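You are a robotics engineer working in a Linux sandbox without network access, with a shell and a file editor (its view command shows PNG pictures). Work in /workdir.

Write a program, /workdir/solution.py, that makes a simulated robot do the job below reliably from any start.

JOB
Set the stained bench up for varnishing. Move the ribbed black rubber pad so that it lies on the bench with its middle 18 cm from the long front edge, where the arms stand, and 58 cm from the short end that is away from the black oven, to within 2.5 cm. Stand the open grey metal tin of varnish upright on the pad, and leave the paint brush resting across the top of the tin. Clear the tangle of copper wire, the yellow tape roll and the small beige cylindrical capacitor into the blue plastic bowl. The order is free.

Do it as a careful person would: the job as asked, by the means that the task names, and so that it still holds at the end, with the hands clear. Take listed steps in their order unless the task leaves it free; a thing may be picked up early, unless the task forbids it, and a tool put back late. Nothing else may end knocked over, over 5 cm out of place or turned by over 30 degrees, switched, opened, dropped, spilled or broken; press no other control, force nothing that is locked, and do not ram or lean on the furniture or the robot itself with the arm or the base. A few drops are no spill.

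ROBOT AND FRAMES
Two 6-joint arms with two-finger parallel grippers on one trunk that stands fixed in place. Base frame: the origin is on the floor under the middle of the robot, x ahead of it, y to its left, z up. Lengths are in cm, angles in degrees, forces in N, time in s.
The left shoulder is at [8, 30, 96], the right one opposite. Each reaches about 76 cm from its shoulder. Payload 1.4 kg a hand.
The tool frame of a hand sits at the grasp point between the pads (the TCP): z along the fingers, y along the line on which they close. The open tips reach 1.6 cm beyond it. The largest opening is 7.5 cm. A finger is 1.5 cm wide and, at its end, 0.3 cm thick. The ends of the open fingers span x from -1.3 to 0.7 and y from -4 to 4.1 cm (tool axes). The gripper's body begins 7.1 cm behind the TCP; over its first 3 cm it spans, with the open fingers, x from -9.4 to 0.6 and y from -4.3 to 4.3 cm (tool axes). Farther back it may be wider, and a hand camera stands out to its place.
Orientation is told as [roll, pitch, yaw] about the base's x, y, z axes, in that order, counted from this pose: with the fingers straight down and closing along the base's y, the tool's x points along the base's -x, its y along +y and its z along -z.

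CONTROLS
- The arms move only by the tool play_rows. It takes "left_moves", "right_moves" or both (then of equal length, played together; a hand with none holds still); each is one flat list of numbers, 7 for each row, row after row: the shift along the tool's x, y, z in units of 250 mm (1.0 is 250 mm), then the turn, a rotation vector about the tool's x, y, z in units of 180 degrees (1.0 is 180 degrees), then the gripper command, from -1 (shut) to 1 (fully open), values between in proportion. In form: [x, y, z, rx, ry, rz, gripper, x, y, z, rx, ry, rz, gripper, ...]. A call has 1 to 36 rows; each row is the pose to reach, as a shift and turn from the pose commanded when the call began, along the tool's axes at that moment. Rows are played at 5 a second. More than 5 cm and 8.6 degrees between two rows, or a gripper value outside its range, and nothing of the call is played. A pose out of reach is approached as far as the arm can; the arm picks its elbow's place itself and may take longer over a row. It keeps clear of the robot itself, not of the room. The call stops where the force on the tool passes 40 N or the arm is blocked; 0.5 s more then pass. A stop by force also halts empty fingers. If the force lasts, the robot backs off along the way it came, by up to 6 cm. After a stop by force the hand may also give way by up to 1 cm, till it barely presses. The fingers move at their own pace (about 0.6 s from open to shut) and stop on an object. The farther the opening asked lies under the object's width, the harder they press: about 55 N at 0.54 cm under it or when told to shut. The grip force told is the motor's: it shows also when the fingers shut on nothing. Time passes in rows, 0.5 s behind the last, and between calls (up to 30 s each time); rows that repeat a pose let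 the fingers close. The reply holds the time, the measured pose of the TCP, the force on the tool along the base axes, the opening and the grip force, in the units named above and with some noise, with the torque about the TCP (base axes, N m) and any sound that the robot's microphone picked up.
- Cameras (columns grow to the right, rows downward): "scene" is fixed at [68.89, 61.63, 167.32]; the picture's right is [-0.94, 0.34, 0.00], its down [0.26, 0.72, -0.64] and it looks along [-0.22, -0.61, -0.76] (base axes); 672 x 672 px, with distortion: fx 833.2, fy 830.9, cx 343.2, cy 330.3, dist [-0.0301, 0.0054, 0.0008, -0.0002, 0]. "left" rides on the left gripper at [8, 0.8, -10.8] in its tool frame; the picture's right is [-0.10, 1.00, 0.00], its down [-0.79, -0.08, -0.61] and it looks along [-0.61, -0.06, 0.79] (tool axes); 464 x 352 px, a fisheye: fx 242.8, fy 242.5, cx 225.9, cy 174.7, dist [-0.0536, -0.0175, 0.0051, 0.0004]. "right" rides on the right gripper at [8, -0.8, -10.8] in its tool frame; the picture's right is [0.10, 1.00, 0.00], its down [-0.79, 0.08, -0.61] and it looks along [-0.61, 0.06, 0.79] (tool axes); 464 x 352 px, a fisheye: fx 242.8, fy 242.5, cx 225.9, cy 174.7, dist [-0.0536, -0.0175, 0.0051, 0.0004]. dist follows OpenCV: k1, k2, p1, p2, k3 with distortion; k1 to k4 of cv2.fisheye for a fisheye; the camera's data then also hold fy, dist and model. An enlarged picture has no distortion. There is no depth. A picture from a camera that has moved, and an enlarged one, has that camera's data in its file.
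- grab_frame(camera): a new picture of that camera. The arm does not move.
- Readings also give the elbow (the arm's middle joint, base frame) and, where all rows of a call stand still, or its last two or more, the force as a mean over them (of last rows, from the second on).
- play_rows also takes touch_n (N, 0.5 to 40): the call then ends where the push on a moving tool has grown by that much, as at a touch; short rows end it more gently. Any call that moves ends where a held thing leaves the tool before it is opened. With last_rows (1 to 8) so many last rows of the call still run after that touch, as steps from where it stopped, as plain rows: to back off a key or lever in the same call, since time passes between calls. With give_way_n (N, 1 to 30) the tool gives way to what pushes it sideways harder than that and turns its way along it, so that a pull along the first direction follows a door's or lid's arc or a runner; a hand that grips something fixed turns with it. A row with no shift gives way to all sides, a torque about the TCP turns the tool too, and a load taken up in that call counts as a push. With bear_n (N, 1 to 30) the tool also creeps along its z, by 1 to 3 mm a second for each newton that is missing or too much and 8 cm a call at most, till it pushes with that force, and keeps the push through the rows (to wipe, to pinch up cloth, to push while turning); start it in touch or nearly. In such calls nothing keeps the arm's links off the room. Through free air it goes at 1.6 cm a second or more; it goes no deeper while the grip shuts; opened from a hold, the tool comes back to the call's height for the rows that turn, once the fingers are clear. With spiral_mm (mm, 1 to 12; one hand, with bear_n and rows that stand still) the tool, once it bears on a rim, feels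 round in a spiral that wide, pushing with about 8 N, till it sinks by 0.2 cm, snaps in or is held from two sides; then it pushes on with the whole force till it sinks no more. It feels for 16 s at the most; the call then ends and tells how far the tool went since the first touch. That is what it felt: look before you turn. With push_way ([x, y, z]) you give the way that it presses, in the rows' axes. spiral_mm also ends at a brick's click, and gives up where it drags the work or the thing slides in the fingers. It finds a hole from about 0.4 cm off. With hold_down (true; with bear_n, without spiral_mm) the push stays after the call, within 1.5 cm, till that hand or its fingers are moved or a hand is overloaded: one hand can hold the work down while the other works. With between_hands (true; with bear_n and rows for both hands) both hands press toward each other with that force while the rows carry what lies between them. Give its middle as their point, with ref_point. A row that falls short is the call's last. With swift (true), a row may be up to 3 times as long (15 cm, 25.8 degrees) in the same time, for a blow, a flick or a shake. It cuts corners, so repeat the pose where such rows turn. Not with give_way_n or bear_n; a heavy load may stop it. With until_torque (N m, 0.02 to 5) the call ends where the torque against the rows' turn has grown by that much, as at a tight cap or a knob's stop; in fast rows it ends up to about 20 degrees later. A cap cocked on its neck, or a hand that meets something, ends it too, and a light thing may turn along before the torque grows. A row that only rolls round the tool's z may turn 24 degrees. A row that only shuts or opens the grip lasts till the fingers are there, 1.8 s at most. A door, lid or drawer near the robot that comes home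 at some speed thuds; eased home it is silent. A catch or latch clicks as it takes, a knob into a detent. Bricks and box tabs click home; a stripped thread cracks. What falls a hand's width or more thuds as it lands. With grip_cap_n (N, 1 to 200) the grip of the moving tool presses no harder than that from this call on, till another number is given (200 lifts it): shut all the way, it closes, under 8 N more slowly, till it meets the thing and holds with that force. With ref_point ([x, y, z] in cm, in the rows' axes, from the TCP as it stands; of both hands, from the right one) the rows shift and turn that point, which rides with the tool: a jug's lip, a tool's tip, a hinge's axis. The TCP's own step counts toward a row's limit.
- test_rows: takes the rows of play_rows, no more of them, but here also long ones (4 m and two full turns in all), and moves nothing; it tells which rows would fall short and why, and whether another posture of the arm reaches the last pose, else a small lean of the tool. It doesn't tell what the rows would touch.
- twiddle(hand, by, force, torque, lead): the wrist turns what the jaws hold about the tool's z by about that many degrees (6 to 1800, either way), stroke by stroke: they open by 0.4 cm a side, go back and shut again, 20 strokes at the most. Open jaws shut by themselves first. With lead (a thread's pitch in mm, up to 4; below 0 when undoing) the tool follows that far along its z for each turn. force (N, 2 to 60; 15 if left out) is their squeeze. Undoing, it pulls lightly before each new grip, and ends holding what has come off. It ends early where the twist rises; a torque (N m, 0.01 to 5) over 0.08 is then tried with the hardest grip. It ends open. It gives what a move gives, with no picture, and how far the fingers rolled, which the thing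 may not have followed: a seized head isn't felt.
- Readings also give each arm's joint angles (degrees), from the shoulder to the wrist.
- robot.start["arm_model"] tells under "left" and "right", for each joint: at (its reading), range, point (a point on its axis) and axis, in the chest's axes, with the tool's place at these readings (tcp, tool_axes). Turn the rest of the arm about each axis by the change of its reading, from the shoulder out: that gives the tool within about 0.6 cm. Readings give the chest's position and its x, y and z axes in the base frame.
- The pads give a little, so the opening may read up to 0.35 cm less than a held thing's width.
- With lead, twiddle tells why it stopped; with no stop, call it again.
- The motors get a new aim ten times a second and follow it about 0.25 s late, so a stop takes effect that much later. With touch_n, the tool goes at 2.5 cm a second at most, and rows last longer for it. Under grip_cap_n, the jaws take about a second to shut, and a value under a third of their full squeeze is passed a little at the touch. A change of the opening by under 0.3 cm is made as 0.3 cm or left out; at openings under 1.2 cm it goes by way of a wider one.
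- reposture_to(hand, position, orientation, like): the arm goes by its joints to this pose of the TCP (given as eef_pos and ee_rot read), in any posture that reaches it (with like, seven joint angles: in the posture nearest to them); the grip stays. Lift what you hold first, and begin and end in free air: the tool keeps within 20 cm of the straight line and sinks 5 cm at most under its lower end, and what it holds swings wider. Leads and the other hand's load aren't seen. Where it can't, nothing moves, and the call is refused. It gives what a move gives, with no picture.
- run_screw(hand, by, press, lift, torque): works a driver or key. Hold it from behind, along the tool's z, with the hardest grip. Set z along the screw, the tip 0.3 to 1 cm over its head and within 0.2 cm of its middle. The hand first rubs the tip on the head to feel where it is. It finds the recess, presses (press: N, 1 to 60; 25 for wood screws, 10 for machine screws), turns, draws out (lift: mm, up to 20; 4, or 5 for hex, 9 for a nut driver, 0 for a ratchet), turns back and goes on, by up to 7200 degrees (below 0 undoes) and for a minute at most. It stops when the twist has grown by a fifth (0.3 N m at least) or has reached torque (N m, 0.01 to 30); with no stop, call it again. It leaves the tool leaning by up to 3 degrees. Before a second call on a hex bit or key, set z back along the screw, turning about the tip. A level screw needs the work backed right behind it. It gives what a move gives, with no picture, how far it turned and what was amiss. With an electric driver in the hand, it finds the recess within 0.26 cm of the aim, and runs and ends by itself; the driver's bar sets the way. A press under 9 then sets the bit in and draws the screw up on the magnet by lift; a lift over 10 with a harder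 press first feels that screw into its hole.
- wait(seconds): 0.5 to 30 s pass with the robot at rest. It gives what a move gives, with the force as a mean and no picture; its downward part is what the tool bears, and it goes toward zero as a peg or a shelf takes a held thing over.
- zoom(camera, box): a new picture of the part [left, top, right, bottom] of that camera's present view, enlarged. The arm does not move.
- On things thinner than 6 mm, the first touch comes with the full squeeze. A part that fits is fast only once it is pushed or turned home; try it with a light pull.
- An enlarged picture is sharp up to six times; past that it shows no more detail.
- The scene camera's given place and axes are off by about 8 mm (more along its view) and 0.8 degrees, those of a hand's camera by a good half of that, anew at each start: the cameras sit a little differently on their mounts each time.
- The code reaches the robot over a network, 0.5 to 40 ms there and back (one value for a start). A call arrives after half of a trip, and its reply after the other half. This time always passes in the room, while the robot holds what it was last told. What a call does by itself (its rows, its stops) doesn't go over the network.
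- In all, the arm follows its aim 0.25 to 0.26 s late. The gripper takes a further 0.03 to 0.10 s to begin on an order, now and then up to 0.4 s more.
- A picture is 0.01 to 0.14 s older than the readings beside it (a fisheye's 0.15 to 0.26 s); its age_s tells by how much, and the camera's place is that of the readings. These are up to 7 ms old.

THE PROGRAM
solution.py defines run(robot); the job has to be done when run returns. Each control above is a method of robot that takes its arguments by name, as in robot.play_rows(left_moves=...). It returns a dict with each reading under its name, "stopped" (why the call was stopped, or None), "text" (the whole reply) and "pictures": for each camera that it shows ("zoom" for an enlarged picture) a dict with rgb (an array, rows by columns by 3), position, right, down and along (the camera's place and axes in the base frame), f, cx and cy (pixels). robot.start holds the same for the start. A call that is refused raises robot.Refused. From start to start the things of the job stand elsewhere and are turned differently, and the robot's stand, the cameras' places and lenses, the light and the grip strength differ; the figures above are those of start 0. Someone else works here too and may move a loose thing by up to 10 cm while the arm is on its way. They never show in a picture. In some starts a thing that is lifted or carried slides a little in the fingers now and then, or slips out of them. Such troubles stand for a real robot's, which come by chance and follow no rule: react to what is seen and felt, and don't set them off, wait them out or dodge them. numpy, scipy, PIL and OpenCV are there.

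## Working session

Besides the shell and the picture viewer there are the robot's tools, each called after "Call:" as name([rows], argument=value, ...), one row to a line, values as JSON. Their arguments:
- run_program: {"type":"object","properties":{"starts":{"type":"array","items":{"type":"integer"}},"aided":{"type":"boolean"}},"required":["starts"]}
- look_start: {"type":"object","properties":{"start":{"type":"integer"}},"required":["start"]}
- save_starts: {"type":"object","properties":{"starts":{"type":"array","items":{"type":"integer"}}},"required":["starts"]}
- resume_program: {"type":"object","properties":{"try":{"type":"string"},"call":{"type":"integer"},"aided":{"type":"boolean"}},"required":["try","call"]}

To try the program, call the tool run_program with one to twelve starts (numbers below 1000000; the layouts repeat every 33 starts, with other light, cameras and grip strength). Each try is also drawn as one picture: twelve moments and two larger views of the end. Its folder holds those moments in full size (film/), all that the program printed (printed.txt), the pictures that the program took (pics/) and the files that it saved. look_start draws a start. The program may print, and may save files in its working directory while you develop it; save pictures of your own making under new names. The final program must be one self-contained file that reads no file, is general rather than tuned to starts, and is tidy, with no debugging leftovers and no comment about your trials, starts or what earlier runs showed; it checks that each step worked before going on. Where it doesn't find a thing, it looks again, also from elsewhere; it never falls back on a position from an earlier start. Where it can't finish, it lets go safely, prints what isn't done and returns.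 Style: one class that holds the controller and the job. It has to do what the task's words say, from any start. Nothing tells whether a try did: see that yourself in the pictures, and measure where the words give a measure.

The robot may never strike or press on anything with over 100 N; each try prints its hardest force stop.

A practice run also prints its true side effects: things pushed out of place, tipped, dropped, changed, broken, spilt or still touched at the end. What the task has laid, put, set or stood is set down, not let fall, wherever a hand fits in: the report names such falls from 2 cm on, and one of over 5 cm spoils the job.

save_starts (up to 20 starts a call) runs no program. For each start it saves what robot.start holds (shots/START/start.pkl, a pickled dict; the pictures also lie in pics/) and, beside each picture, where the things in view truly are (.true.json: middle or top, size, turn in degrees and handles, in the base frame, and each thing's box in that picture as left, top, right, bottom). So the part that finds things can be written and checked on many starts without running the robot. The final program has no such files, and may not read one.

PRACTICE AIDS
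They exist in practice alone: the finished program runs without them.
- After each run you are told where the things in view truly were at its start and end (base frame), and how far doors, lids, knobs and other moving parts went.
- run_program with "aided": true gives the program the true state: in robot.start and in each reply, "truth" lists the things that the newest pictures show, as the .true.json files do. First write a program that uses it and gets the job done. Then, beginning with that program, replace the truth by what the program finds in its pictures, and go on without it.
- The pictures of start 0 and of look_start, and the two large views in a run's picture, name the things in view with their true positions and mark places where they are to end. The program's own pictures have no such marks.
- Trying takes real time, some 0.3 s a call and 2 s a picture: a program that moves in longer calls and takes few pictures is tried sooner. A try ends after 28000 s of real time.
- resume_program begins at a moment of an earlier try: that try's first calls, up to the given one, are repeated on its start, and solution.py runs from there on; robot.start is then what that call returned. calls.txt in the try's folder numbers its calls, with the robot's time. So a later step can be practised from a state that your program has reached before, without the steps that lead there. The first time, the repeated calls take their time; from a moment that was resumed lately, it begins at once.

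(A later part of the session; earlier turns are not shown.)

```bash
cd /workdir && sed -n 291,530p src/c_work.py; cat dev/dbg.py; cat build.sh
```

```text
            self.cleared[name] = np.r_[points.mean(0)[:2], min(points[:, 2].max() - 0.6, np.ptp(points[:, 2]) + 1.5)]
            self.back_away(side, 11)
            return
        self.things[name] = shape, self.resting(name, (shift(pose[:3, 3]) @ spin(2, heading(pose)))[None])[0]
        self.back_away(side, HOVER)
        if self.track(name, [self.hand_look(side)]) is None:
            raise RuntimeError(f"the {name} is not where it was set down")

    def best_stroke(self, without=()):
        """The best way to stroke the pad towards an arm, with the hand rolled on its side, in which it reaches farthest.
        Gives its cost (infinite if there is none), the hand, the tool's pose on the pad and the stroke's direction."""
        pose, plans = self.things["pad"][1], [(np.inf, None, None, None)]
        near, turn, lean, roll = grid(np.arange(-1.5, 4.6, 0.5), np.arange(-30, 31, 10), range(40, 61, 2), [-90, 90]).T
        for side, bend in itertools.product(SIDES, (0, -20, 20)):
            away = pose[:3, 3] - arm_base(side)
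            axes = shift(pose[:3, 3]) @ spin(2, np.arctan2(away[1], away[0]) + bend * DEG)
            pull, spots = -axes[:3, 0], axes @ shift(-near, 0, 0)
            touch, pressed = (with_tips_at(spots @ spin(2, turn * DEG) @ spin(1, np.pi - angle * DEG) @ spin(2, roll * DEG)
                                           @ shift(0, 0, -1.6), 0.6, TOP + PAD_HEIGHT) for angle in (lean, lean + 5))
            trail = spots[:, None, :3, 3] + np.arange(-0.75, 5, 0.25)[:, None] * pull + 0.7 * UP
            on_pad = distance_to("pad", pose, trail) < -0.1
            usable = on_pad[:, 0] & (on_pad.sum(1) > 7) & (self.joints(side, touch)[1] > 1.6)
            gaps = [distance_to(shape, at, apply(pose, skin("pad")) + 3 * pull).min()
                    for name, (shape, at) in self.things.items() if name not in ("pad", *without)]
            if usable.any() and min(gaps, default=1) > 0.3:
                costs = 0.03 * (abs(bend) + np.abs(turn) + lean) - 0.25 * on_pad.sum(1) + self.shunned("pad", side, touch)
                for poses in (pressed, shift(STROKE * pull - 0.8 * UP) @ touch):
                    costs[usable] += self.effort(side, poses[usable], 0, 0, 3, 3, close=("bench", "pad"), without=without)
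                best = np.argmin(np.where(usable, costs, np.inf))
                plans += [(costs[best], side, touch[best], pull)] if costs[best] < BLOCKED / 2 else []
        return min(plans, key=lambda plan: plan[0])

    def draw_nearer(self):
        """Brings the pad within reach of a grip. The fingertips slide on its top, so this takes several quick strokes."""
        for _ in range(9):
            pose = self.things["pad"][1]
            _, side, touch, pull = self.best_stroke()
            if side is None:
                self.clear_for_stroke()
                break
            self.travel(side, backed(touch, 3, 3))
            self.set_fingers(side, 0)
            if not self.unchanged([self.hand_look(side)], "pad", pose[:3, 3]):
                break
            touch = shift(self.things["pad"][1][:3, 3] - pose[:3, 3]) @ touch
            self.move(side, shift(0.6 * UP) @ touch, 0.25, rounds=4)
            self.move(side, shift(DRAW_PRESS * (0.3 * pull - UP)) @ touch)
            self.play(side, shift(np.outer([0.5, 1], STROKE * pull)) @ self.command[side], np.zeros(2))
            self.move(side, shift(STROKE * pull + 4 * UP) @ touch, pace=2)
            self.things["pad"] = "pad", shift(pull) @ self.things["pad"][1]
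            if self.track("pad", [self.hand_look(side)]) is None:
                raise RuntimeError("the pad is lost from sight")
            if (self.things["pad"][1] - pose)[:3, 3] @ pull < 0.3:
                self.failed.append(("pad", side, touch))
            if self.grip_costs("pad", side).min() < 3:
                break

    def clear_for_stroke(self):
        """Sets aside the thing that is most in the way of an arm that stretches out to the pad."""
        others = set(self.things) - {"pad", "bowl"}
        _, side, touch, _ = self.best_stroke(others)
        line = np.linspace(arm_base(side or "left"), self.things["pad"][1][:3, 3], 16)
        others = [name for name in others if not self.load_on(name)]
        gaps = {name: distance_to(*self.things[name], line).min() for name in others}
        if side is None or not gaps or not self.set_aside(min(gaps, key=gaps.get), *line):
            raise RuntimeError("the pad is out of reach")

    def carry_out(self, name, site, plan):
        if self.take(name, *plan[1:3]):
            self.put(site)

    def shift_to(self, name, sites):
        """Takes a thing to the first of the sites for which there is a plan; False if there is none."""
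        for site in sites:
            plan = self.plan(name, site)
            if np.isfinite(plan[0]):
                self.carry_out(name, site, plan)
                return True
        return False

    def set_aside(self, name, *points):
        """Takes a thing away from the points and the pad's goal: scrap into the bowl, if that can be done."""
        pose = self.things[name][1]
        sites = [self.bowl_site()] if name in SCRAP and "bowl" in self.things else []
        return self.shift_to(name, sites + [self.free_site(name, heading(pose), [self.goal(), *points], pose[:3, 3])])

    def make_way(self, name):
        """For a thing that no hand can take to its place: moves what hinders it, or else the thing itself a part of
        the way, to where the other hand or another grip can go on."""
        (shape, pose), site = self.things[name], self.site_for(name)
        end = self.things["bowl"][1][:3, 3] if name in SCRAP else self.goal()
        others = [other for other in self.things if other not in (name, "bowl", site["on"], self.carrier(name))]
        for other in sorted(others, key=lambda other: (other not in SCRAP, other == "tin")):
            there = self.things[other][1][:3, 3]
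            near = min(norm(there - pose[:3, 3]), norm(there - end)) < 30 and not self.load_on(other)
            if near and np.isfinite(self.plan(name, site, (other,))[0]) and self.set_aside(other, pose[:3, 3]):
                return
        for towards in (end, (end + self.goal()) / 2, self.patch([10], [GOAL_ALONG])[0]):
            stopover = self.free_site(name, heading(pose), [pose[:3, 3]], towards)
            plan = self.plan(name, stopover)
            if np.isfinite(plan[0]):
                self.things[name] = shape, plan[3]
                onward = self.plan(name, site)[0]
                self.things[name] = shape, pose
                if np.isfinite(onward):
                    self.carry_out(name, stopover, plan)
                    return
        if name != "pad":
            raise RuntimeError(f"no hand can take the {name} to its place")
        self.draw_nearer()

    # --------------------------------------------------------------------------------------------------------- the work

    def undone(self):
        """The things that are not yet where they belong, in the order of the work."""
        names = [name for name in SCRAP if name not in self.cleared]
        at = {name: apply(pose, np.array([[BRUSH_BALANCE * (name == "brush"), 0, 0]]))[0]
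              for name, (_, pose) in self.things.items()}
        loaded = "tin" in self.load_on("pad")
        done = "pad" in at and norm(at["pad"] - self.goal()) < (1.8 if loaded else 1.0)
        names += [] if done else ["pad"]
        done = done and loaded and norm((at["tin"] - at["pad"])[:2]) < 1.6
        names += [] if done else ["tin"]
        done = done and "brush" in self.load_on("tin") and norm((at["brush"] - at["tin"])[:2]) < 2.5
        return names + ([] if done else ["brush"])

    def due(self):
        """The things whose turn it may be: the scrap and the pad come first, then the tin, then the brush."""
        names = self.undone()
        names = [name for name in names if name in SCRAP] + [name for name in names if name not in SCRAP][:1]
        names = [name for name in names if self.setbacks[name] < PATIENCE]
        return [name for name in names if name in (*SCRAP, "pad")] or names

    def advance(self):
        """Does the next piece of the work, the easiest first."""
        names = [name for name in self.due() if name in self.things and SUPPORT[name] in (*self.things, "bench")]
        self.current = (names or self.due())[0]
        if not names:
            raise RuntimeError(f"the {self.current} or its place is not in sight")
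        sites = {name: self.site_for(name) for name in names if not self.load_on(name)}
        plans = {name: self.plan(name, site) for name, site in sites.items()}
        costs = {name: plan[0] + LATER.get(name, 0) + self.setbacks[name] for name, plan in plans.items()}
        if np.isfinite(min(costs.values(), default=np.inf)):
            name = self.current = min(costs, key=costs.get)
            self.carry_out(name, sites[name], plans[name])
            return
        name = self.current = min(names, key=self.setbacks.get)
        self.setbacks[name] += 0.5
        if not self.load_on(name):
            self.make_way(name)
            return
        while self.load_on(name):
            name = self.load_on(name)[0]
        if not self.set_aside(name, self.things[self.current][1][:3, 3]):
            raise RuntimeError(f"the {name} cannot be taken off")

    def look_in_bowl(self):
        """The names of the scrap that a hand sees in the bowl."""
        bowl, seen = self.things["bowl"][1], set()
        for side in sorted(SIDES, key=lambda side: norm(arm_base(side) - bowl[:3, 3])):
            if not seen >= set(SCRAP) - set(self.things):
                view = self.look_at(side, apply(bowl, grid([-4, 4], [-4, 4], [2])), 26, 0.98)
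                seen.update(scrap_in_bowl(view, bowl) if view else [])
        return seen

    def inspect(self):
        """With the arms out of the way, finds all things again; a hand looks for those that the scene camera misses."""
        for side in SIDES:
            self.park(side)
        views = [self.scene_look(self.bench_points(4), 3)]
        self.find_all(views)
        if "bowl" in self.things and set(SCRAP) - set(self.things) - self.confirmed:
            self.confirmed |= self.look_in_bowl() - set(self.things)
            self.cleared.update({name: 2.5 * UP for name in self.confirmed - set(self.cleared)})
            for name in set(self.cleared) - self.confirmed:
                margin, shape, pose = self.search(name, [self.among(views[0])])
                if margin > 0.05:
                    self.things[name] = shape, pose
                    del self.cleared[name]
        for length in self.rng.permutation(np.arange(self.length - 15, 10, -20)):
            if set(THINGS) - set(self.things) - set(self.cleared):
                points = self.patch([5, 17, 29, 41], [length - 12, length, length + 12])
                view = self.look_at(min(SIDES, key=lambda side: norm(arm_base(side) - points.mean(0))), points)
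                views += [view] if view else []
                self.find_all(views)
        self.make_map(views[0])

    def free_hands(self):
        """Sets down what a hand still holds, opens the hands and folds the arms away."""
        if self.held:
            side, name, shape, inside = self.held
            pose = self.hand(side) @ inside
            try:
                self.put(self.free_site(name, heading(pose), [self.goal()], pose[:3, 3]))
            except (RuntimeError, self.robot.Refused) as trouble:
                print("Setting down where the hand is:", trouble)
        if self.held:
            drop = apply(self.hand(side) @ self.held[3], skin(shape))[:, 2].min() - TOP + 0.5
            commands = shift(0, 0, -np.linspace(0, drop, 31)[1:]) @ self.command[side]
            with contextlib.suppress(RuntimeError):
                self.play(side, commands, np.zeros(len(commands)), touch_n=8)
            self.held = None
        for side in set(SIDES) - self.parked:
            if self.opening[side] == 0:
                self.set_fingers(side, min(OPEN, self.width(side) + 2), 3)
            self.back_away(side, 8)
            self.set_fingers(side, OPEN)
            self.park(side)

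    def attempt(self, step):
        """Runs a step and tells whether it went through."""
        try:
            step()
            return True
        except (RuntimeError, self.robot.Refused) as trouble:
            print("Setback:", trouble)
            return False

    def work(self):
        checked = False
        if any(self.attempt(self.survey) for _ in range(3)):
            for _ in range(STEP_LIMIT):
                if self.due():
                    checked = False
                    if not self.attempt(self.advance):
                        self.setbacks[self.current] += 1
                        checked = self.attempt(self.free_hands) and self.attempt(self.inspect)
                elif checked:
                    break
                else:
                    checked = self.attempt(self.inspect)
        any(self.attempt(self.free_hands) for _ in range(3))
        for name in self.undone():
            print(f"Not done: the {name} is not in its place.")
        if not self.undone():
            print("The bench is set up for varnishing.")


def run(robot):
    BenchJob(robot).work()
import numpy as np,time
def wrap(G):
    globals().update(G)
    class Dbg(G['BenchJob']):
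        def main(s):
            s.work()
        def survey(s):
            super().survey();s.report()
        def terr(s,n):
            T=s.robot.truth
            return (s.things[n][1]-T[n])[:3,3] if n in T and n in s.things else ''
        def unchanged(s,views,name,place):
            s.main_name=name;r=super().unchanged(views,name,place);s.main_name=0;return r
        main_name=0
        def track(s,name,views):
            r=super().track(name,views)
            if s.main_name in(0,name) or (r or 0)>2: print(s.n(),'track',name,r if r is None else '%.2f'%r,'%.2f'%s.lastm,'terr',s.terr(name))
            return r
        def look_in_bowl(s):
            r=super().look_in_bowl();print(s.n(),'in bowl',r);return r
        def inspect(s):
            print(s.n(),'INSPECT');super().inspect();s.report()
        def fit(s,*a):
            r=super().fit(*a)
            if a[-1]==0.6: s.lastm=r[1]
            return r
        def fit_held(s,v):
            a=s.held[3];r=super().fit_held(v);d=between(a,s.held[3]);print(s.n(),'fit_held',r,d[:3],d[3:]/DEG);return r
        def plan(s,name,site,without=()):
            t=time.process_time();r=super().plan(name,site,without);x=''
            if np.isfinite(r[0]):
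                sh,P=s.things[name];g=grips(sh)[0][r[2]];T=P@g;q,sp=s.joints(r[1],T);x='%.1f %s at %s lean %.0f q %s spare %.1f'%(r[0],r[1],g[:3,3],np.arccos(-T[2,2])/DEG,(q/DEG).round(),sp)
            print(s.n(),'PLAN',name,site['on'],without,x,'%.1fs'%(time.process_time()-t));return r
        def best_place(s,side,name,shape,inside,width,site,without=()):
            r=super().best_place(side,name,shape,inside,width,site,without)
            if s.held and r[1] is not None:
                T=r[1]@inverse(inside);print(s.n(),'place %.1f'%r[0],apply(r[1],skin(shape)).mean(0),'lean %.0f tilt %.0f'%(np.arccos(-T[2,2])/DEG,tilt(r[1])/DEG),'low %.1f'%(apply(r[1],skin(shape))[:,2].min()),'room %.1f'%s.clearance(side,T[None],min(7.5,width+1.6),close=('bench',))[0])
            return r
        def settle(s,side,target,tol,rounds=8):
            n=len(s.robot.log);m0=between(s.hand(side),target);super().settle(side,target,tol,rounds);m=between(s.hand(side),target)
            print('     settle',m0[:3],'->',m[:3],'%.1f deg'%(norm(m[3:])/DEG),len(s.robot.log)-n,'trim',s.trim[side][:3],'F',s.state[side+'_ft_force'],'w',s.width(side))
        def n(s): return '#%d'%(len(s.robot.log)-1)
        def report(s):
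            T=s.robot.truth
            if 'bench' in T:
                g=apply(T['bench'],np.array([[18,-58,0.]]))[0];print('goal err',s.goal()-g,'length %.1f'%s.length)
            for n in THINGS:
                if n not in s.things: print('  ',n,'cleared' if n in s.cleared else 'MISSING');continue
                sh,P=s.things[n]
                if n in T: print('  ',sh,(P-T[n])[:3,3],'%.0f'%((heading(P)-heading(T[n]))/DEG%360) if SHAPES[sh]['turns'] else '')
        def fit_bench(s,views):
            r=super().fit_bench(views);T=s.robot.truth
            if 'bench' in T:
                d=inverse(T['bench'])@s.bench;print(s.n(),'bench',r,s.way,'front %.1f end %.1f ang %.1f oven %.1f'%(d[0,3]+50*np.sin(heading(d)),d[1,3],heading(d)/DEG,s.length-d[1,3]))
            return r
        def hand_look(s,side):
            v=super().hand_look(side);e=s.error[side]
            print(s.n(),'look',side,'cam',v['pose'][:3,3].round(),'%d/%d'%v.get('fit',(0,0)),'' if 'links' in v else 'NOT REGISTERED','err',e[:3],e[3:]/DEG);return v
        def fit_mount_(s,v):
            r=super().fit_mount(v);d=between(inverse(s.mount[v['side']]),inverse(r[1]));print('   mount',v['side'],'%.2f'%r[0],d[:3],d[3:]/DEG);return r
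        def search(s,name,views,*a,**k):
            t=time.process_time();r=super().search(name,views,*a,**k)
            if not a: print(s.n(),'search',name,'%.2f'%r[0],r[1],None if r[2] is None else r[2][:3,3],'%.1fs'%(time.process_time()-t))
            return r
    return Dbg
#!/bin/bash
# usage: build.sh [dev tail]
cd /workdir
cat src/a_head.py src/b_job.py src/c_work.py > dev/sol.py
cp dev/sol.py solution.py
if [ -n "$1" ]; then cat dev/$1.py >> solution.py; fi
```

```bash
cd /workdir && sed -n 346,385p src/a_head.py; cat dev/rec.py; cat dev/ed.py; cat dev/rep.py; cat dev/t18.py; cat dev/lg.py; ls runs | tail -8; ls dev
```

```text
        T = with_tips_at(spin(2, turn) @ middle @ pointing(0, lean) @ shift(-0.1, 0, -1.1), 0.3, TIN_HEIGHT - deep)
        return T, T, 3.6 + 0 * lean, 0.3 + 0 * lean, 0 * lean
    both = np.array([0, 180])
    # Each spot: place along x, turns of the hand, greatest skew, slopes of the closing line, width, tips' height, cost.
    spots = {
        "pad": [(x, both, 12, [0], 6.0, 0.25, 0.04 * x * x) for x in (-4.6, -3, -1.5, 0, 1.5, 3, 4.6)],
        "brush": [(x, both, 22, [-10, 0, 10], width, 0.45, cost)
                  for x, width, cost in ((3.2, 5.0, 0), (4.8, 5.0, 0.6), (7.5, 5.0, 3), (-3, 2.0, 4), (-8, 3.1, 8))],
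        "tape": [(0, turns, 0, [-8, 0, 8], 4.0, 0.25, 0)],
        "tape on edge": [(0, both + 90, 20, [-10, 0, 10], 1.8, 1.5, 0)],
        "capacitor": [(0, turns, 0, [-10, 0, 10], 2.8, tips, cost) for tips, cost in ((2.4, 0), (3.6, 1.5))],
        "capacitor lying": [(0, both, 24, [-20, -10, 0, 10, 20], 2.8, 0.4, 0)],
        "wad": [(0, both, 36, [-6, 0, 6], 2.3, -0.05, 0)],
    }[shape]
    found = []
    for x, ways, most, slopes, width, tips, cost in spots:
        skews = np.unique(np.linspace(-most, most, 7 if shape == "wad" else 5))
        turn, skew, lean, roll = (grid(ways, skews, np.arange(-20, 64, 3), slopes) * DEG).T
        opening = min(OPEN, width + 2.8)
        ahead = shift(-0.1, 0, -0.6 if shape == "wad" else -1.1)
        coming, holding = (with_tips_at(shift(x, 0, 0) @ pointing(angle, lean, roll) @ ahead, opening, tips)
                           for angle in (turn + skew, turn))
        cost = cost + 8 * np.abs(roll) + (30 if shape in ("wad", "pad") else 15) * skew ** 2
        found.append((coming, holding, opening + 0 * lean, width + 0 * lean, cost))
    return tuple(np.concatenate(column) for column in zip(*found))


def with_tips_at(T, opening, height):
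    tips = grid([-0.5, 0.6], [-opening / 2, opening / 2], [1.6])
    return shift(0, 0, height - apply(T, tips)[..., 2].min(-1)) @ T


# ----------------------------------------------------------------------------------------------------------- pictures

def make_view(picture):
    """A picture with its lens and its camera's pose."""
    pose = shift(picture["position"])
    axes = np.array([picture["right"], picture["down"], picture["along"]], float).T
    pose[:3, :3] = Rotation.from_matrix(axes).as_matrix()
    return dict(colours=tones(np.asarray(picture["rgb"])), pose=pose, model=picture.get("model"),


import sys, pickle, time, traceback
sys.path.insert(0, '/workdir/dev')
import tr
np.set_printoptions(precision=2, suppress=True, linewidth=200)


class Rec:
    def __init__(s, robot):
        s.robot, s.start, s.Refused, s.log = robot, robot.start, robot.Refused, [('start', {}, robot.start)]
        s.truth = tr.poses(robot.start.get('truth', []))

    def __getattr__(s, n):
        def call(**k):
            r = getattr(s.robot, n)(**k)
            s.log.append((n, k, r))
            s.truth.update(tr.poses(r.get('truth', [])))
            return r
        return call


def run(robot):
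    R = Rec(robot)
    real = sys.stdout
    sys.stdout = open('out.txt', 'w', buffering=1)
    t = time.process_time()
    try:
        import dbg
        J = dbg.wrap(globals())(R)
        J.main()
    except Exception:
        traceback.print_exc(file=sys.stdout)
        print(traceback.format_exc()[-600:], file=real)
    finally:
        pickle.dump(R.log, open('log.pkl', 'wb'))
        print('cpu %.0f calls %d' % (time.process_time() - t, len(R.log)))
        sys.stdout = real
def sub(path,*pairs):
    s=open(path).read()
    for a,b in zip(pairs[::2],pairs[1::2]):
        assert s.count(a)==1,(s.count(a),a)
        s=s.replace(a,b)
    open(path,'w').write(s)
def cut(path,start,end,new):
    s=open(path).read();assert s.count(start)==1,(s.count(start),start)
    i=s.index(start);j=s.index(end,i+1) if end else len(s)
    open(path,'w').write(s[:i]+new+s[j:])
A,B,C='/workdir/src/a_head.py','/workdir/src/b_job.py','/workdir/src/c_work.py'
"""offline replay of a logged try: pictures in order, moves skipped"""
import sys;sys.path.insert(0,'/workdir/dev')
import sol,pickle,tr,dbg,numpy as np,cv2
from sol import *
np.set_printoptions(precision=2, suppress=True, linewidth=200)
class Rob:
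    Refused=Exception
    def __init__(s,d):
        s.all=pickle.load(open(d+'/log.pkl','rb'));s.i=0;s.start=s.all[0][2];s.state=s.start;s.truth=tr.poses(s.start.get('truth',[]))
        for n,k,r in s.all[:45]:
            for a,b in tr.poses(r.get('truth',[])).items(): s.truth.setdefault(a,b)
    @property
    def log(s): return s.all[:s.i+1]
    def skip(s):
        while s.i+1<len(s.all) and s.all[s.i+1][0] in('play_rows','wait'): s.i+=1;s.state=s.all[s.i][2]
        return s.state
    def wait(s,**k): return s.skip()
    def pic(s,**k):
        s.skip();s.i+=1;n,k,r=s.all[s.i];s.truth.update(tr.poses(r.get('truth',[])));return r
    grab_frame=zoom=pic
    def peek(s):
        s.skip();return s.all[s.i+1][1].get('camera') if s.i+1<len(s.all) else None
D=dbg.wrap(vars(sol))
class Rep(D):
    quiet=False
    def park(s,side): s.state=s.robot.skip()
    def look_at(s,side,*a,**k):
        if s.robot.peek()!=side: return None
        return s.hand_look(side)
    def find_all(s,views,names=THINGS):
        s.views=views
        if s.use_truth:
            for n in names: s.things[n]=(n,s.robot.truth[n])
            for n in names: s.things[n]=(n,s.fit(n,n,s.things[n][1],[s.among(v,n) for v in views],1.2)[0])
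        else: super().find_all(views)
def job(d,use_truth=True):
    J=Rep(Rob(d));J.use_truth=use_truth;return J
def rgb(v):
    c=v['colours'];L,a,b=c[...,0],c[...,1],c[...,2];g=L-(a-b)/3
    return np.clip(np.exp(np.stack([g+a,g,g-b],-1))*[200,180,160]-8,0,255).astype(np.uint8)
def crop(v,shape,pose,size=330,draw=True,pad=1.25):
    rows=SHAPES[shape]['marks'];P=apply(pose,rows[:,:3]);px=project(v,P)
    c=(px.min(0)+px.max(0))/2;h=np.ptp(px,axis=0).max()/2*pad+4;k=size/2/h
    M=np.array([[k,0,size/2-k*c[0]],[0,k,size/2-k*c[1]]])
    if 'rgb' not in v['cache']: v['cache']['rgb']=rgb(v)
    im=cv2.warpAffine(v['cache']['rgb'],M,(size,size),flags=cv2.INTER_CUBIC)
    eye=apply(inverse(pose),v['pose'][None,:3,3])[0]
    f=np.sum((eye-rows[:,:3])*rows[:,6:9],1)>0;o=np.sum((eye-rows[:,:3])*rows[:,9:12],1)>0
    act=(f!=o)|(f&(rows[:,13]==1))|(rows[:,13]==2)
    free=sample(v['free'],px,cv2.INTER_NEAREST)>norm(P-v['pose'][:3,3])
    if draw:
        for p,fr in zip(px[act]@M[:,:2].T+M[:,2],free[act]): cv2.circle(im,(int(p[0]*4),int(p[1]*4)),5,(0,255,0) if fr else (255,0,0),-1,cv2.LINE_AA,2)
        a,b=evidence(shape,pose[None],v,.14)
        cv2.putText(im,'%.2f/%.2f'%(a[0]/max(b[0],1e-3),b[0]),(3,16),0,.55,(255,255,0),1,cv2.LINE_AA)
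    return im
def sheet(ims,cols,path='/workdir/dev/a.png'):
    ims=list(ims);ims+=[0*ims[0]]*(-len(ims)%cols)
    cv2.imwrite(path,np.vstack([np.hstack(ims[j:j+cols]) for j in range(0,len(ims),cols)])[...,::-1])
import sys,re;sys.path.insert(0,'/workdir/dev')
from rep import *
import io,contextlib
def view_at(J,d,i):
    """hand view of log call i, placed with the error that the try printed"""
    L=J.robot.all;side=L[i][1]['camera'];J.state=next(L[k][2] for k in range(i,-1,-1) if L[k][0] in('wait','play_rows'))
    l=[l for l in open(d+'/out.txt') if l.startswith('#%d look'%i)][0];e=np.array([float(x) for x in re.findall(r'-?\d+\.\d*',l.split('err')[1])])
    J.error[side]=e*np.repeat([1,DEG],3)
    v=make_view(L[i][2]['pictures'][side]);return J.prepare(dict(v,pose=J.hand(side)@J.mount[side],side=side))
def truth_at(J,i):
    T={}
    for n,k,r in J.robot.all[:i+1]: T.update(tr.poses(r.get('truth',[])))
    return T
def load(d):
    J=job(d)
    with contextlib.redirect_stdout(io.StringIO()): J.survey()
    return J
if __name__=='__main__':
    d=sys.argv[1];J=load(d);ims=[]
    for a in sys.argv[2:]:
        i,name=a.split(':');i=int(i);T=truth_at(J,i);J.things={n:(n,T[n]) for n in THINGS};v=view_at(J,d,i)
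        P=shift(-.25,0.05,0)@T[name];v=J.among(v,name);ims.append(crop(v,name,P,330,pad=1.4))
        Q,r=refine(name,P,[v],[0.5,.5,.5,1.5*DEG,3*DEG,1.5*DEG],J.rng,.003);ims.append(crop(v,name,Q,330,pad=1.4));print(a,between(P,Q)[:3],r)
    sheet(ims,4)
import sys,pickle,numpy as np
sys.path.insert(0,'/workdir/dev')
import tr
np.set_printoptions(precision=2, suppress=True, linewidth=200)
L=pickle.load(open(sys.argv[1]+'/log.pkl','rb'))
a,b=int(sys.argv[2]),int(sys.argv[3])
T={}
for i,(n,k,r) in enumerate(L):
    P=tr.poses(r.get('truth',[]));ch=''
    for x,p in P.items():
        if x in T and np.abs(T[x]-p).max()>0.05: ch+=' %s->%s'%(x,p[:3,3])
        T[x]=p
    if a<=i<=b:
        side='left' if 'left_moves' in k else 'right' if 'right_moves' in k else None
        s=''
        if side: s='%s n=%d %s %s F%s w%.2f g%.0f %s'%(side,len(k[side+'_moves'])//7,r[side+'_eef_pos'],r[side+'_ee_rot'],r[side+'_ft_force'],r[side+'_gripper_width'],r[side+'_grasp_force'],r['stopped'] or '')
        print(i,n,r.get('t',''),s,k.get('camera',''),ch,[r[x] for x in r if 'sound' in x or 'heard' in x] or '')
016_start2
017_start2
018_start2
019_start2
020_start12
020_start2
020_start30
020_start7
__pycache__
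a.png
b.png
core.py
dbg.py
ed.py
j2.pkl
j2b.pkl
kin.py
lg.py
m0.png
m1.png
m2.png
m3.png
m4.png
m5.png
mean_left.png
mean_right.png
mont.py
rec.py
rep.py
sim.py
sol.py
t1.py
t10.py
t11.py
t12.py
t13.py
t14.py
t15.py
t16.py
t17.py
t18.py
t19.py
t2.py
t20.py
t21.py
t3.py
t4.py
t5.py
t6.py
t7.py
t8.py
t9.py
tab.py
tr.py
vis.py
x.py
x_drag.py
x_head.py
x_pinch.py
x_push.py
x_save.py
x_scratch.py
```

```bash
cd /workdir && grep -v settle runs/020_start30/out.txt | cut -c1-170 | sed -n 1,140p
```

```text
#3 bench False -1 front 1.3 end -0.5 ang -1.2 oven 78.7
#3 bench False -1 front 1.3 end -0.5 ang -1.1 oven 78.8
#13 search bowl 0.07 bowl [ 63.82 -12.35  90.  ] 0.3s
#13 search tape 0.34 tape [39.51  9.05 90.  ] 0.6s
#13 search tin 0.28 tin [59.34 20.68 90.  ] 0.4s
#13 search pad 0.27 pad [83.11  8.87 90.  ] 0.4s
#13 search brush 0.24 brush [59.84 43.98 90.  ] 1.4s
#13 search wad 0.95 wad [53.53  3.64 90.  ] 0.6s
#13 search capacitor 0.05 capacitor [39.64 14.45 90.  ] 1.3s
#16 look left cam [ 55.  30. 119.] 109/120  err [ 0.8  -2.04  0.96] [ 0.08 -7.26 -0.87]
#16 bench False -1 front 1.3 end -0.6 ang -1.6 oven 85.0
#19 look left cam [ 46.  41. 126.] 136/144  err [ 1.01 -1.75  1.2 ] [ 2.   -7.32 -0.96]
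#19 bench True -1 front 2.3 end -1.0 ang -0.4 oven 85.1
#22 look left cam [ 49.  49. 119.] 118/122  err [ 1.17 -1.58  1.21] [ 3.12 -6.88 -0.96]
#22 bench True -1 front 2.2 end -0.8 ang -0.5 oven 85.2
#25 look left cam [ 48.  18. 126.] 92/96  err [ 0.11 -2.49  1.38] [-1.86 -6.97 -0.87]
#25 bench True -1 front 2.1 end -0.8 ang -0.7 oven 95.4
#30 look right cam [ 51. -14. 121.] 119/123  err [ 1.8  -2.19 -0.27] [-3.09  1.21  1.3 ]
#30 bench True -1 front 2.0 end -0.8 ang -0.8 oven 95.3
#33 look right cam [ 44.  -2. 124.] 127/129  err [ 2.15 -2.11 -0.19] [-4.03  0.84  1.36]
#33 bench True -1 front 2.0 end -0.8 ang -0.8 oven 95.4
#33 bench True -1 front 0.6 end -0.0 ang -0.3 oven 93.7
#33 search bowl 0.08 bowl [ 62.54 -11.    90.  ] 2.1s
#33 search capacitor 0.09 capacitor [38.49 17.03 90.  ] 9.8s
goal err [ 0.56 -0.13  0.  ] length 93.6
   bowl [0.44 0.2  0.  ] 
   tape [0.41 0.32 0.  ] 
   tin [0.41 0.07 0.  ] 
   pad [0.32 0.13 0.  ] 360
   brush [0.88 0.66 0.1 ] 0
   wad [0.43 0.44 0.  ] 334
   capacitor [0.5  0.53 0.  ] 
#33 PLAN tape bowl () 7.7 right at [-0.07 -0.42  1.94] lean 28 q [ 49.  37.  72.  43. -14. -25.] spare 6.4 4.0s
#33 PLAN wad bowl () 7.5 right at [-0.34  0.05  1.79] lean 43 q [ 32.  44.  66.  32. -31. -42.] spare 5.3 1.5s
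#33 PLAN capacitor bowl () 3.7 right at [-0.2  -0.55  4.04] lean 37 q [ 54.  40.  65.  34.  -9. -11.] spare 5.1 5.2s
#33 PLAN pad bench ()  0.0s
#37 look right cam [ 50. -11. 100.] 119/125  err [ 0.64 -0.44 -0.78] [-2.71  0.88  1.17]
#37 track wad 0.07 0.83 terr [0.38 0.39 0.  ]
#37 track capacitor 2.02 0.14 terr [-0.38  2.35  0.  ]
#37 PLAN tape bowl () 5.0 right at [-0.   -0.53  1.91] lean 34 q [ 47.  36.  74.  41. -23. -36.] spare 6.9 4.0s
#37 PLAN wad bowl () 6.8 right at [-0.34  0.05  1.79] lean 43 q [ 32.  45.  62.  36. -30. -43.] spare 4.5 1.8s
#37 PLAN capacitor bowl () 3.4 right at [-0.22 -0.59  4.01] lean 40 q [ 56.  41.  63.  33.  -9. -10.] spare 4.7 4.9s
#37 PLAN pad bench ()  0.0s
#41 look right cam [ 51. -11. 101.] 101/104  err [ 0.71 -0.52 -0.68] [-2.61  0.82  1.02]
#41 track wad 0.11 0.66 terr [0.44 0.49 0.  ]
#45 look right cam [ 51. -10.  97.] 114/121  err [ 0.83 -0.71 -0.69] [-2.71  0.79  0.89]
#45 track wad 0.05 0.93 terr [0.41 0.46 0.  ]
#59 place 4.8 [ 64.2  -10.97  91.64] lean 42 tilt 3 low 91.3 room 0.8
#62 look right cam [ 47. -17. 107.] 28/31  err [-0.16 -0.19 -0.72] [-3.48  2.39  1.24]
#63 track bowl 0.27 0.04 terr [0.56 0.44 0.  ]
#71 PLAN tape bowl () 4.8 right at [-0.28 -0.33  1.94] lean 28 q [52. 35. 73. 39.  1.  3.] spare 6.8 3.6s
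#71 PLAN capacitor bowl () 3.8 right at [-0.41 -0.48  4.01] lean 40 q [58. 40. 66. 30.  6.  7.] spare 5.2 5.4s
#71 PLAN pad bench ()  0.0s
#75 look right cam [ 31.  -2. 105.] 74/77  err [ 0.97 -1.02 -0.51] [-4.2   0.61  1.46]
#75 track tape 0.08 0.16 terr [0.34 0.28 0.  ]
#75 track capacitor 2.28 0.02 terr [0.51 0.25 0.  ]
#75 PLAN tape bowl () 5.0 right at [-0.21 -0.37  1.94] lean 28 q [52. 36. 73. 40. -5. -5.] spare 6.7 3.3s
#75 PLAN capacitor bowl () 3.7 right at [-0.29 -0.5   4.04] lean 37 q [56. 40. 65. 34. -3. -1.] spare 5.1 5.2s
#75 PLAN pad bench ()  0.0s
#79 look right cam [ 32.  -2. 105.] 61/67  err [ 1.01 -0.98 -0.56] [-4.13  0.17  1.39]
#79 track tape 0.04 0.10 terr [0.36 0.24 0.  ]
#83 look right cam [ 32.  -2. 101.] 54/58  err [ 1.12 -1.04 -0.51] [-4.05  0.18  1.31]
#83 track tape 0.04 0.01 terr [0.4  0.25 0.  ]
#90 place 4.9 [65.24 -9.66 93.79] lean 47 tilt 19 low 92.4 room 1.2
#93 look right cam [ 46. -13. 107.] 33/35  err [-0.01 -0.17 -0.76] [-3.76  2.68  1.14]
#94 track bowl 0.13 0.03 terr [0.43 0.45 0.  ]
#102 PLAN capacitor bowl () 4.5 right at [-0.45 -0.37  4.04] lean 37 q [58. 40. 64. 35. 11. 15.] spare 4.9 5.3s
#102 PLAN pad bench ()  0.0s
#106 look right cam [ 28.   5. 105.] 54/56  err [ 1.08 -1.06 -0.77] [-4.99  0.33  1.1 ]
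#106 track capacitor None -0.07 terr [-4.59  3.15  0.  ]
Setback: the capacitor is not where it was
#109 INSPECT
#119 search bowl -0.00 bowl [ 62.39 -10.94  90.  ] 0.3s
#119 search capacitor 0.11 capacitor [43.68 14.16 90.  ] 1.5s
#122 look left cam [ 45.  37. 112.] 60/63  err [0.13 0.14 1.22] [ 1.54 -6.72 -0.19]
#122 search bowl 0.03 bowl [ 62.39 -10.94  90.  ] 0.6s
#122 search capacitor 0.09 capacitor [43.59 14.06 90.  ] 3.0s
goal err [ 0.56 -0.13  0.  ] length 93.6
   bowl [0.29 0.26 0.  ] 
   tape cleared
   tin [0.41 0.07 0.  ] 
   pad [0.34 0.13 0.  ] 360
   brush [0.9  0.67 0.1 ] 0
   wad cleared
   capacitor [0.49 0.57 0.  ] 
#122 PLAN capacitor bowl () 5.1 right at [-0.22 -0.59  4.01] lean 40 q [ 47.  41.  65.  32. -16. -15.] spare 5.0 5.2s
#122 PLAN pad bench ()  0.0s
#127 look right cam [ 39.  -1. 104.] 65/68  err [ 1.08 -0.95 -0.87] [-3.73  0.25  0.84]
#127 track capacitor 0.71 0.05 terr [0.61 1.26 0.  ]
#131 look right cam [ 39.   0. 100.] 84/87  err [ 1.11 -1.   -0.85] [-3.69  0.3   1.02]
#131 track capacitor None 0.01 terr [0.61 1.26 0.  ]
#132 track capacitor None -0.45 terr [0.61 1.26 0.  ]
Setback: the capacitor is not where it was
#135 INSPECT
#145 search bowl -0.01 bowl [ 62.55 -10.95  90.  ] 0.3s
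#145 search capacitor 0.10 capacitor [43.68 14.17 90.  ] 1.5s
#148 look left cam [ 44.  46. 120.] 130/134  err [-0.32 -0.02  1.81] [ 1.96 -6.6  -0.36]
#148 search bowl -0.01 bowl [ 62.55 -10.91  90.  ] 0.6s
#148 search capacitor 0.10 capacitor [43.68 14.17 90.  ] 3.0s
#151 look left cam [ 43.  19. 121.] 85/87  err [-0.95 -1.16  1.63] [-2.26 -6.39 -0.34]
#151 search bowl 0.02 bowl [ 62.55 -10.85  90.  ] 0.9s
#151 search capacitor 0.09 capacitor [ 58.18 -22.45  90.  ] 4.2s
goal err [ 0.56 -0.13  0.  ] length 93.6
   bowl [0.45 0.35 0.  ] 
   tape cleared
   tin [0.4  0.07 0.  ] 
   pad [0.14 0.14 0.  ] 360
   brush [0.89 0.66 0.1 ] 0
   wad cleared
   capacitor [ 15.08 -35.95   0.  ] 
#151 PLAN capacitor bowl ()  0.2s
#151 PLAN pad bench ()  0.0s
#151 PLAN pad bench ('tin',)  0.0s
#151 PLAN pad bench ()  0.0s
#151 PLAN pad bench ()  0.0s
#151 PLAN pad bench ()  0.0s
Setback: the pad is out of reach
#154 INSPECT
#164 search bowl -0.01 bowl [ 62.37 -10.79  90.  ] 0.3s
#164 search capacitor 0.12 capacitor [43.69 14.19 90.  ] 1.7s
#167 look left cam [ 44.   9. 116.] 133/136  err [-0.45 -0.05  0.56] [ 1.19 -7.14 -0.27]
#167 search bowl 0.02 bowl [ 62.39 -10.75  90.  ] 0.7s
#167 search capacitor 0.12 capacitor [43.58 14.07 90.  ] 2.9s
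goal err [ 0.56 -0.13  0.  ] length 93.6
   bowl [0.29 0.45 0.  ] 
   tape cleared
   tin [0.4  0.07 0.  ] 
   pad [0.34 0.14 0.  ] 360
   brush [0.89 0.66 0.1 ] 0
   wad cleared
   capacitor [0.48 0.57 0.  ] 
#167 PLAN capacitor bowl () 5.8 right at [-0.68 -0.25  3.94] lean 46 q [56. 40. 66. 31. 25. 29.] spare 5.4 5.4s
#167 PLAN pad bench ()  0.0s
#172 look right cam [ 28.   8. 103.] 75/77  err [ 0.96 -1.03 -0.86] [-5.27  0.85  1.02]
#172 track capacitor 0.92 0.12 terr [1.38 0.75 0.  ]
#176 look right cam [30.  9. 99.] 74/80  err [ 0.77 -0.86 -0.9 ] [-5.33  0.99  1.15]
#176 track capacitor 0.81 0.08 terr [2.12 1.1  0.  ]
#193 place 4.0 [ 62.65 -12.6   94.77] lean 44 tilt 10 low 92.2 room 1.4
#196 look right cam [ 44. -15. 110.] 30/31  err [ 0.04 -0.13 -0.73] [-3.75  2.75  1.12]
#197 track bowl 0.17 0.01 terr [0.44 0.37 0.  ]
```

```bash
cd /workdir && grep -v settle runs/020_start30/out.txt | cut -c1-170 | sed -n 141,400p | grep -E "Setback|INSPECT|PLAN pad|bowl \[" | head -50; cat dev/t21.py; cat dev/t13.py; cat dev/tr.py
```

```text
#203 PLAN pad bench ()  0.0s
#203 PLAN pad bench ('tin',)  0.0s
#203 PLAN pad bench ()  0.0s
#203 PLAN pad bench ()  0.0s
#203 PLAN pad bench ()  0.0s
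Setback: the pad is out of reach
#206 INSPECT
#216 search bowl -0.01 bowl [ 62.56 -10.95  90.  ] 0.3s
#220 search bowl 0.07 bowl [ 62.56 -10.95  90.  ] 0.6s
   bowl [0.46 0.25 0.  ] 
#220 PLAN pad bench ()  0.0s
#220 PLAN pad bench ('tin',)  0.0s
#220 PLAN pad bench ()  0.0s
#220 PLAN pad bench ()  0.0s
#220 PLAN pad bench ()  0.0s
Setback: the pad is out of reach
#224 INSPECT
#234 search bowl -0.00 bowl [ 62.4  -10.89  90.  ] 0.3s
#237 search bowl -0.00 bowl [ 62.4  -10.78  90.  ] 0.7s
#240 search bowl -0.00 bowl [ 62.54 -10.89  90.  ] 1.1s
#243 search bowl -0.00 bowl [ 62.54 -10.9   90.  ] 1.3s
#248 search bowl 0.07 bowl [ 62.55 -10.9   90.  ] 1.7s
   bowl [0.45 0.3  0.  ] 
#248 PLAN pad bench ()  0.0s
#248 PLAN pad bench ('tin',)  0.0s
#248 PLAN pad bench ()  0.0s
#248 PLAN pad bench ()  0.0s
#248 PLAN pad bench ()  0.0s
Setback: the pad is out of reach
#252 INSPECT
#262 search bowl -0.00 bowl [ 62.56 -10.92  90.  ] 0.3s
#265 search bowl -0.00 bowl [ 62.56 -10.91  90.  ] 0.7s
#268 search bowl -0.00 bowl [ 62.56 -10.92  90.  ] 1.0s
#273 search bowl 0.07 bowl [ 62.56 -10.92  90.  ] 1.2s
   bowl [0.46 0.28 0.  ] 
from t18 import *
ims=[]
for d,items in (('runs/020_start12','36:capacitor 40:capacitor 117:bowl'),('runs/020_start30','36:capacitor 126:capacitor 130:capacitor 93:bowl')):
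    J=load(d);off=np.mean([(J.things[n][1]-J.robot.truth[n])[:3,3] for n in ('tin','tape','pad')],0);print(off)
    sc=J.views[0]
    for n in ('capacitor','bowl'):
        ims.append(crop(J.among(sc,n),n,shift(off)@truth_at(J,33)[n],260,pad=1.3))
    for a in items.split():
        i,name=a.split(':');i=int(i)
        while J.robot.all[i][0]!='grab_frame': i+=1
        T=truth_at(J,i);J.things={n:(n,shift(off)@T[n]) for n in THINGS};v=view_at(J,d,i)
        v=J.among(v,name);ims.append(crop(v,name,J.things[name][1],260,pad=1.5 if name!='bowl' else 1.1))
sheet(ims,6)
from rep import *
import io,contextlib
from scipy.optimize import minimize
Js=[]
lo,hi=PAINT_LOW.copy(),PAINT_HIGH.copy()
I=PAINT_INDEX
PAINT_LOW[I['yellow']]=(-1.5,-.2,.2);PAINT_HIGH[I['yellow']]=(.4,.15,2)
PAINT_HIGH[I['blue']]=(0,-.12,-.3);PAINT_HIGH[I['black']]=(-.65,.03,.03)
for d in sys.argv[1:]:
    J=job(d)
    with contextlib.redirect_stdout(io.StringIO()): J.survey()
    Js.append(J)
def pad(p):
    a,b,c,z0,z1=p
    return slab(both_sides([(-a,0),(-a,-b+c),(-a+c,-b),(a-c,-b),(a,-b+c),(a,0)]),z0,z1,'black')
M={'bowl':(lambda p:lathe([(p[0],0),(p[1],1.5),(p[2],3.8),(p[3],p[4])],36,'blue'),[3.9,5.5,6.7,7.4,8]),
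 'pad':(pad,[5.9,2.9,.3,.2,1.1]),
 'tin':(lambda p:lathe([(p[0],0),(p[1],p[2])],32,'tin'),[4.4,4.5,7.5]),
 'tape':(lambda p:lathe([(p[0],0),(p[0],p[1])],20,'yellow'),[2,1.8]),
 'capacitor':(lambda p:lathe([(p[0],0),(p[0],p[1])],16,'beige'),[1.4,4.8])}
for n,(f,p) in M.items():
    V=[[J.among(v,n) for v in J.views] for J in Js];p=np.array(p,float)
    for it in range(2):
        SHAPES[n]['marks']=np.float32(f(p))
        P=[J.fit(n,n,J.things[n][1],v,.4)[0] for J,v in zip(Js,V)]
        def c(q):
            SHAPES[n]['marks']=np.float32(f(q));return -np.mean([score(n,T[None],v,s)[0] for T,v in zip(P,V) for s in (.08,.2)])
        r=minimize(c,p,method='Nelder-Mead',options=dict(initial_simplex=np.vstack([p,p+.2*np.eye(len(p))]),maxfev=150));p=r.x
    print(n,p,-r.fun)
    for J,T in zip(Js,P): J.things[n]=(n,T)
import collections
A=collections.defaultdict(list)
for J in Js:
  for n in THINGS:
    T=J.things[n][1];rows=SHAPES[n]['marks']
    for v in J.views:
        w=J.among(v,n);eye=apply(inverse(T),v['pose'][None,:3,3])[0];s=rows[:,:3]-eye
        f=np.sum(-s*rows[:,6:9],1)>0;o=np.sum(-s*rows[:,9:12],1)>0;act=(f!=o)|(f&(rows[:,13]==1))|(rows[:,13]==2)
        ac=unit(np.cross(rows[:,3:6],s));ac*=(np.sign(np.sum(ac*rows[:,6:9],1))*(rows[:,13]!=2)*np.maximum(.25,1.8*norm(s)/v['f'][0]))[:,None]
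        px=project(v,apply(T,rows[:,:3]-ac));act&=sample(w['free'],px,cv2.INTER_NEAREST)>norm(s)
        C=sample(v['colours'],px)
        for k,i in I.items():
            m=act&(rows[:,12]==i)
            if m.any(): A[k].append(C[m])
for k,a in A.items():
    a=np.vstack(a);print(k,len(a),*[np.percentile(a[:,j],[2,10,50,90,98]) for j in range(3)])
import numpy as np
NAMES={'copper wire wad':'wad','yellow tape roll':'tape','spent capacitor':'capacitor','rubber pad':'pad','varnish tin':'tin','paint brush':'brush','blue fan canopy':'bowl','canopy blue':'bowl'}
def mk(x,y,z,a):
    T=np.eye(4);T[:3,3]=x,y,z;T[:2,:2]=[[np.cos(a),-np.sin(a)],[np.sin(a),np.cos(a)]];return T
def poses(things):
    out={}
    for t in things:
        if t['name']=='varnishing bench top':
            a=np.radians(t['yaw']+90);R=np.array([[np.cos(a),-np.sin(a)],[np.sin(a),np.cos(a)]])
            out['bench']=mk(*(np.array(t['top'][:2])+R@[-32.5,75]),90,a)
        n=NAMES.get(t['name'])
        if n:
            c=t.get('centre',t.get('top'));z=t['foot_top_z'][0] if 'foot_top_z' in t else 90
            out[n]=mk(c[0],c[1],z,np.radians(t.get('yaw',0)))
    return out
```

```bash
cd /workdir && cat dev/t20.py; OMP_NUM_THREADS=1 python dev/t20.py 2>&1 | tail -40; cat dev/sim.py
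```

```text
import sys;sys.path.insert(0,'/workdir/dev')
from sim import *
for i in range(33):
    T=truth(i)
    print('%2d'%i,' '.join('%s %2.0f'%(n[:3],min(norm((T[n][:3,3]-arm_base(s))[:2]) for s in SIDES)) for n in THINGS))
 0 bow 43 tap 61 tin 59 pad 61 bru 41 wad 56 cap 39
 1 bow 57 tap 40 tin 62 pad 54 bru 47 wad 34 cap 41
 2 bow 42 tap 36 tin 50 pad 78 bru 40 wad 53 cap 39
 3 bow 67 tap 45 tin 65 pad 57 bru 44 wad 38 cap 45
 4 bow 54 tap 45 tin 59 pad 64 bru 39 wad 55 cap 33
 5 bow 51 tap 37 tin 64 pad 51 bru 50 wad 46 cap 27
 6 bow 55 tap 41 tin 55 pad 72 bru 39 wad 53 cap 38
 7 bow 54 tap 41 tin 73 pad 74 bru 43 wad 37 cap 52
 8 bow 53 tap 44 tin 58 pad 59 bru 46 wad 42 cap 32
 9 bow 45 tap 46 tin 60 pad 60 bru 49 wad 47 cap 31
10 bow 45 tap 41 tin 55 pad 65 bru 43 wad 52 cap 46
11 bow 62 tap 51 tin 59 pad 78 bru 49 wad 44 cap 40
12 bow 69 tap 54 tin 55 pad 76 bru 61 wad 50 cap 46
13 bow 53 tap 38 tin 53 pad 60 bru 38 wad 46 cap 30
14 bow 64 tap 40 tin 53 pad 68 bru 57 wad 47 cap 43
15 bow 43 tap 39 tin 66 pad 70 bru 42 wad 44 cap 33
16 bow 58 tap 49 tin 59 pad 60 bru 32 wad 34 cap 47
17 bow 58 tap 51 tin 45 pad 73 bru 36 wad 33 cap 47
18 bow 52 tap 42 tin 62 pad 68 bru 59 wad 40 cap 45
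19 bow 46 tap 41 tin 64 pad 65 bru 44 wad 33 cap 37
20 bow 59 tap 45 tin 64 pad 66 bru 39 wad 46 cap 36
21 bow 57 tap 51 tin 61 pad 64 bru 39 wad 38 cap 41
22 bow 53 tap 50 tin 59 pad 55 bru 39 wad 39 cap 50
23 bow 70 tap 47 tin 57 pad 61 bru 33 wad 50 cap 29
24 bow 53 tap 49 tin 58 pad 67 bru 35 wad 41 cap 48
25 bow 52 tap 53 tin 59 pad 71 bru 44 wad 46 cap 41
26 bow 64 tap 49 tin 64 pad 65 bru 49 wad 35 cap 54
27 bow 62 tap 41 tin 62 pad 59 bru 55 wad 48 cap 41
28 bow 60 tap 41 tin 68 pad 59 bru 43 wad 34 cap 44
29 bow 48 tap 48 tin 61 pad 63 bru 31 wad 30 cap 45
30 bow 59 tap 38 tin 52 pad 78 bru 53 wad 52 cap 35
31 bow 60 tap 51 tin 60 pad 57 bru 37 wad 43 cap 36
32 bow 52 tap 31 tin 63 pad 67 bru 34 wad 38 cap 28
"""kinematic dry run of the whole job from true positions"""
import sys;sys.path.insert(0,'/workdir/dev')
import sol,pickle,json,tr,time,numpy as np,io,contextlib
from sol import *
np.set_printoptions(precision=1,suppress=True,linewidth=200)
def truth(i):
    T={}
    for k in (i,i+33,i-33):
        for c in ['scene','left','right']:
            try:
                for a,b in tr.poses(json.load(open(f'/workdir/shots/{k}/pics/000_{c}.true.json'))['things']).items(): T.setdefault(a,b)
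            except FileNotFoundError: pass
    T.setdefault('bowl',shift(*{5:(52,-8),13:(55,-10),24:(56,-12)}.get(i,(50,-20)),90))
    return T
class Rob:
    Refused=ZeroDivisionError
class Sim(BenchJob):
    def __init__(s,i,seed=None):
        r=Rob();r.start=pickle.load(open(f'/workdir/shots/{i}/start.pkl','rb'));super().__init__(r);s.state=dict(s.state)
        T=truth(i);s.bench=T['bench'];s.length=93.5;s.map={'a':1};s.located=set(SIDES);s.notes=[];s.minroom=9
        s.things={n:(n,T[n]) for n in THINGS};s.at={x:s.reading(x) for x in SIDES}
        s.error={'left':np.r_[-.3,.8,-.65,np.array([1.9,2.5,-.6])*DEG],'right':np.r_[.1,-.2,-.7,np.array([-1,2,-1.3])*DEG]}
        if seed is not None:
            g=np.random.default_rng(seed+100*i)
            for _ in range(200):
                n=list(THINGS)[g.integers(7)];a=g.uniform(0,6.3);P=shift(*(g.uniform(5,10)*np.array([np.cos(a),np.sin(a),0])))@T[n];pts=apply(P,skin(n))
                if s.on_top(pts,1).all() and all(distance_to(m,T[m],pts).min()>1 and distance_to(n,P,apply(T[m],skin(m))).min()>1 for m in THINGS if m!=n):
                    s.things[n]=n,P;s.notes.append('[%s %s]'%(n,P[:2,3]));break
        for x in SIDES: s.at[x]=forward(x,np.r_[SIDES[x]*90*DEG,FOLDED,0,0])[0];s.command[x]=s.at[x];s.parked.add(x)
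    def reading(s,side): return s.at[side] if hasattr(s,'at') else super().reading(side)
    def play(s,side,commands,openings,**k):
        commands=nudge(commands,-s.trim[side])
        sp=solve(side,commands)[1].min()
        if sp<-.5: s.notes.append('REACH%.1f'%sp)
        s.at[side]=commands[-1];s.command[side]=nudge(commands[-1],s.trim[side]);s.opening[side]=openings[-1]
        if k.get('grip_cap_n'): s.state[side+'_gripper_width']=s.w
        elif not(s.held and openings[-1]==0): s.state[side+'_gripper_width']=openings[-1]
    def settle(s,*a,**k): pass
    def survey(s): pass
    def inspect(s):
        for x in SIDES: s.park(x)
    def hand_look(s,side): return {'a':1}
    def scene_look(s,*a): return {'a':1}
    def track(s,*a):
        s.nn=getattr(s,'nn',0);return 0
    def fit_held(s,v): return 0
    def carry_out(s,name,site,plan):
        sh,P=s.things[name];g=grips(sh);s.w=g[3][plan[2]];T=P@g[0][plan[2]]
        x=' x%.0f'%(g[0][plan[2]]@[0,0,1.1,1])[0] if name in('brush','pad') else ''
        s.notes.append('%s%s>%s %s %.0f° %.1f'%(name[:3],x,site['on'][:3] if site['back']>5 or len(site['choices'])<99 else 'ASIDE',plan[1][0].upper(),np.arccos(-T[2,2])/DEG,plan[0])+(' h%.1f'%(apply(plan[3],skin(sh))[:,2].min()-90.4) if site['on']=='bowl' else ''))
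        super().carry_out(name,site,plan)
    def draw_nearer(s):
        a=s.things['pad'][1];super().draw_nearer();s.notes.append('DRAW %s'%(s.things['pad'][1]-a)[:2,3])
def go(a):
    i,seed=a;t=time.time();J=Sim(i,seed);f=io.StringIO()
    with contextlib.redirect_stdout(f): J.work()
    msg=[l for l in f.getvalue().split('\n') if l and 'is set up' not in l]
    return '%2d %3.0fs %s%s'%(i,time.time()-t,' | '.join(J.notes),'\n      !! '+'; '.join(dict.fromkeys(msg)) if msg else '')
if __name__=='__main__':
    from multiprocessing import Pool
    L=eval(sys.argv[1]);seeds=eval(sys.argv[2]) if len(sys.argv)>2 else [None]
    with Pool(2) as p:
        for r in p.imap(go,[(i,x) for x in seeds for i in L]): print(r,flush=True)
```

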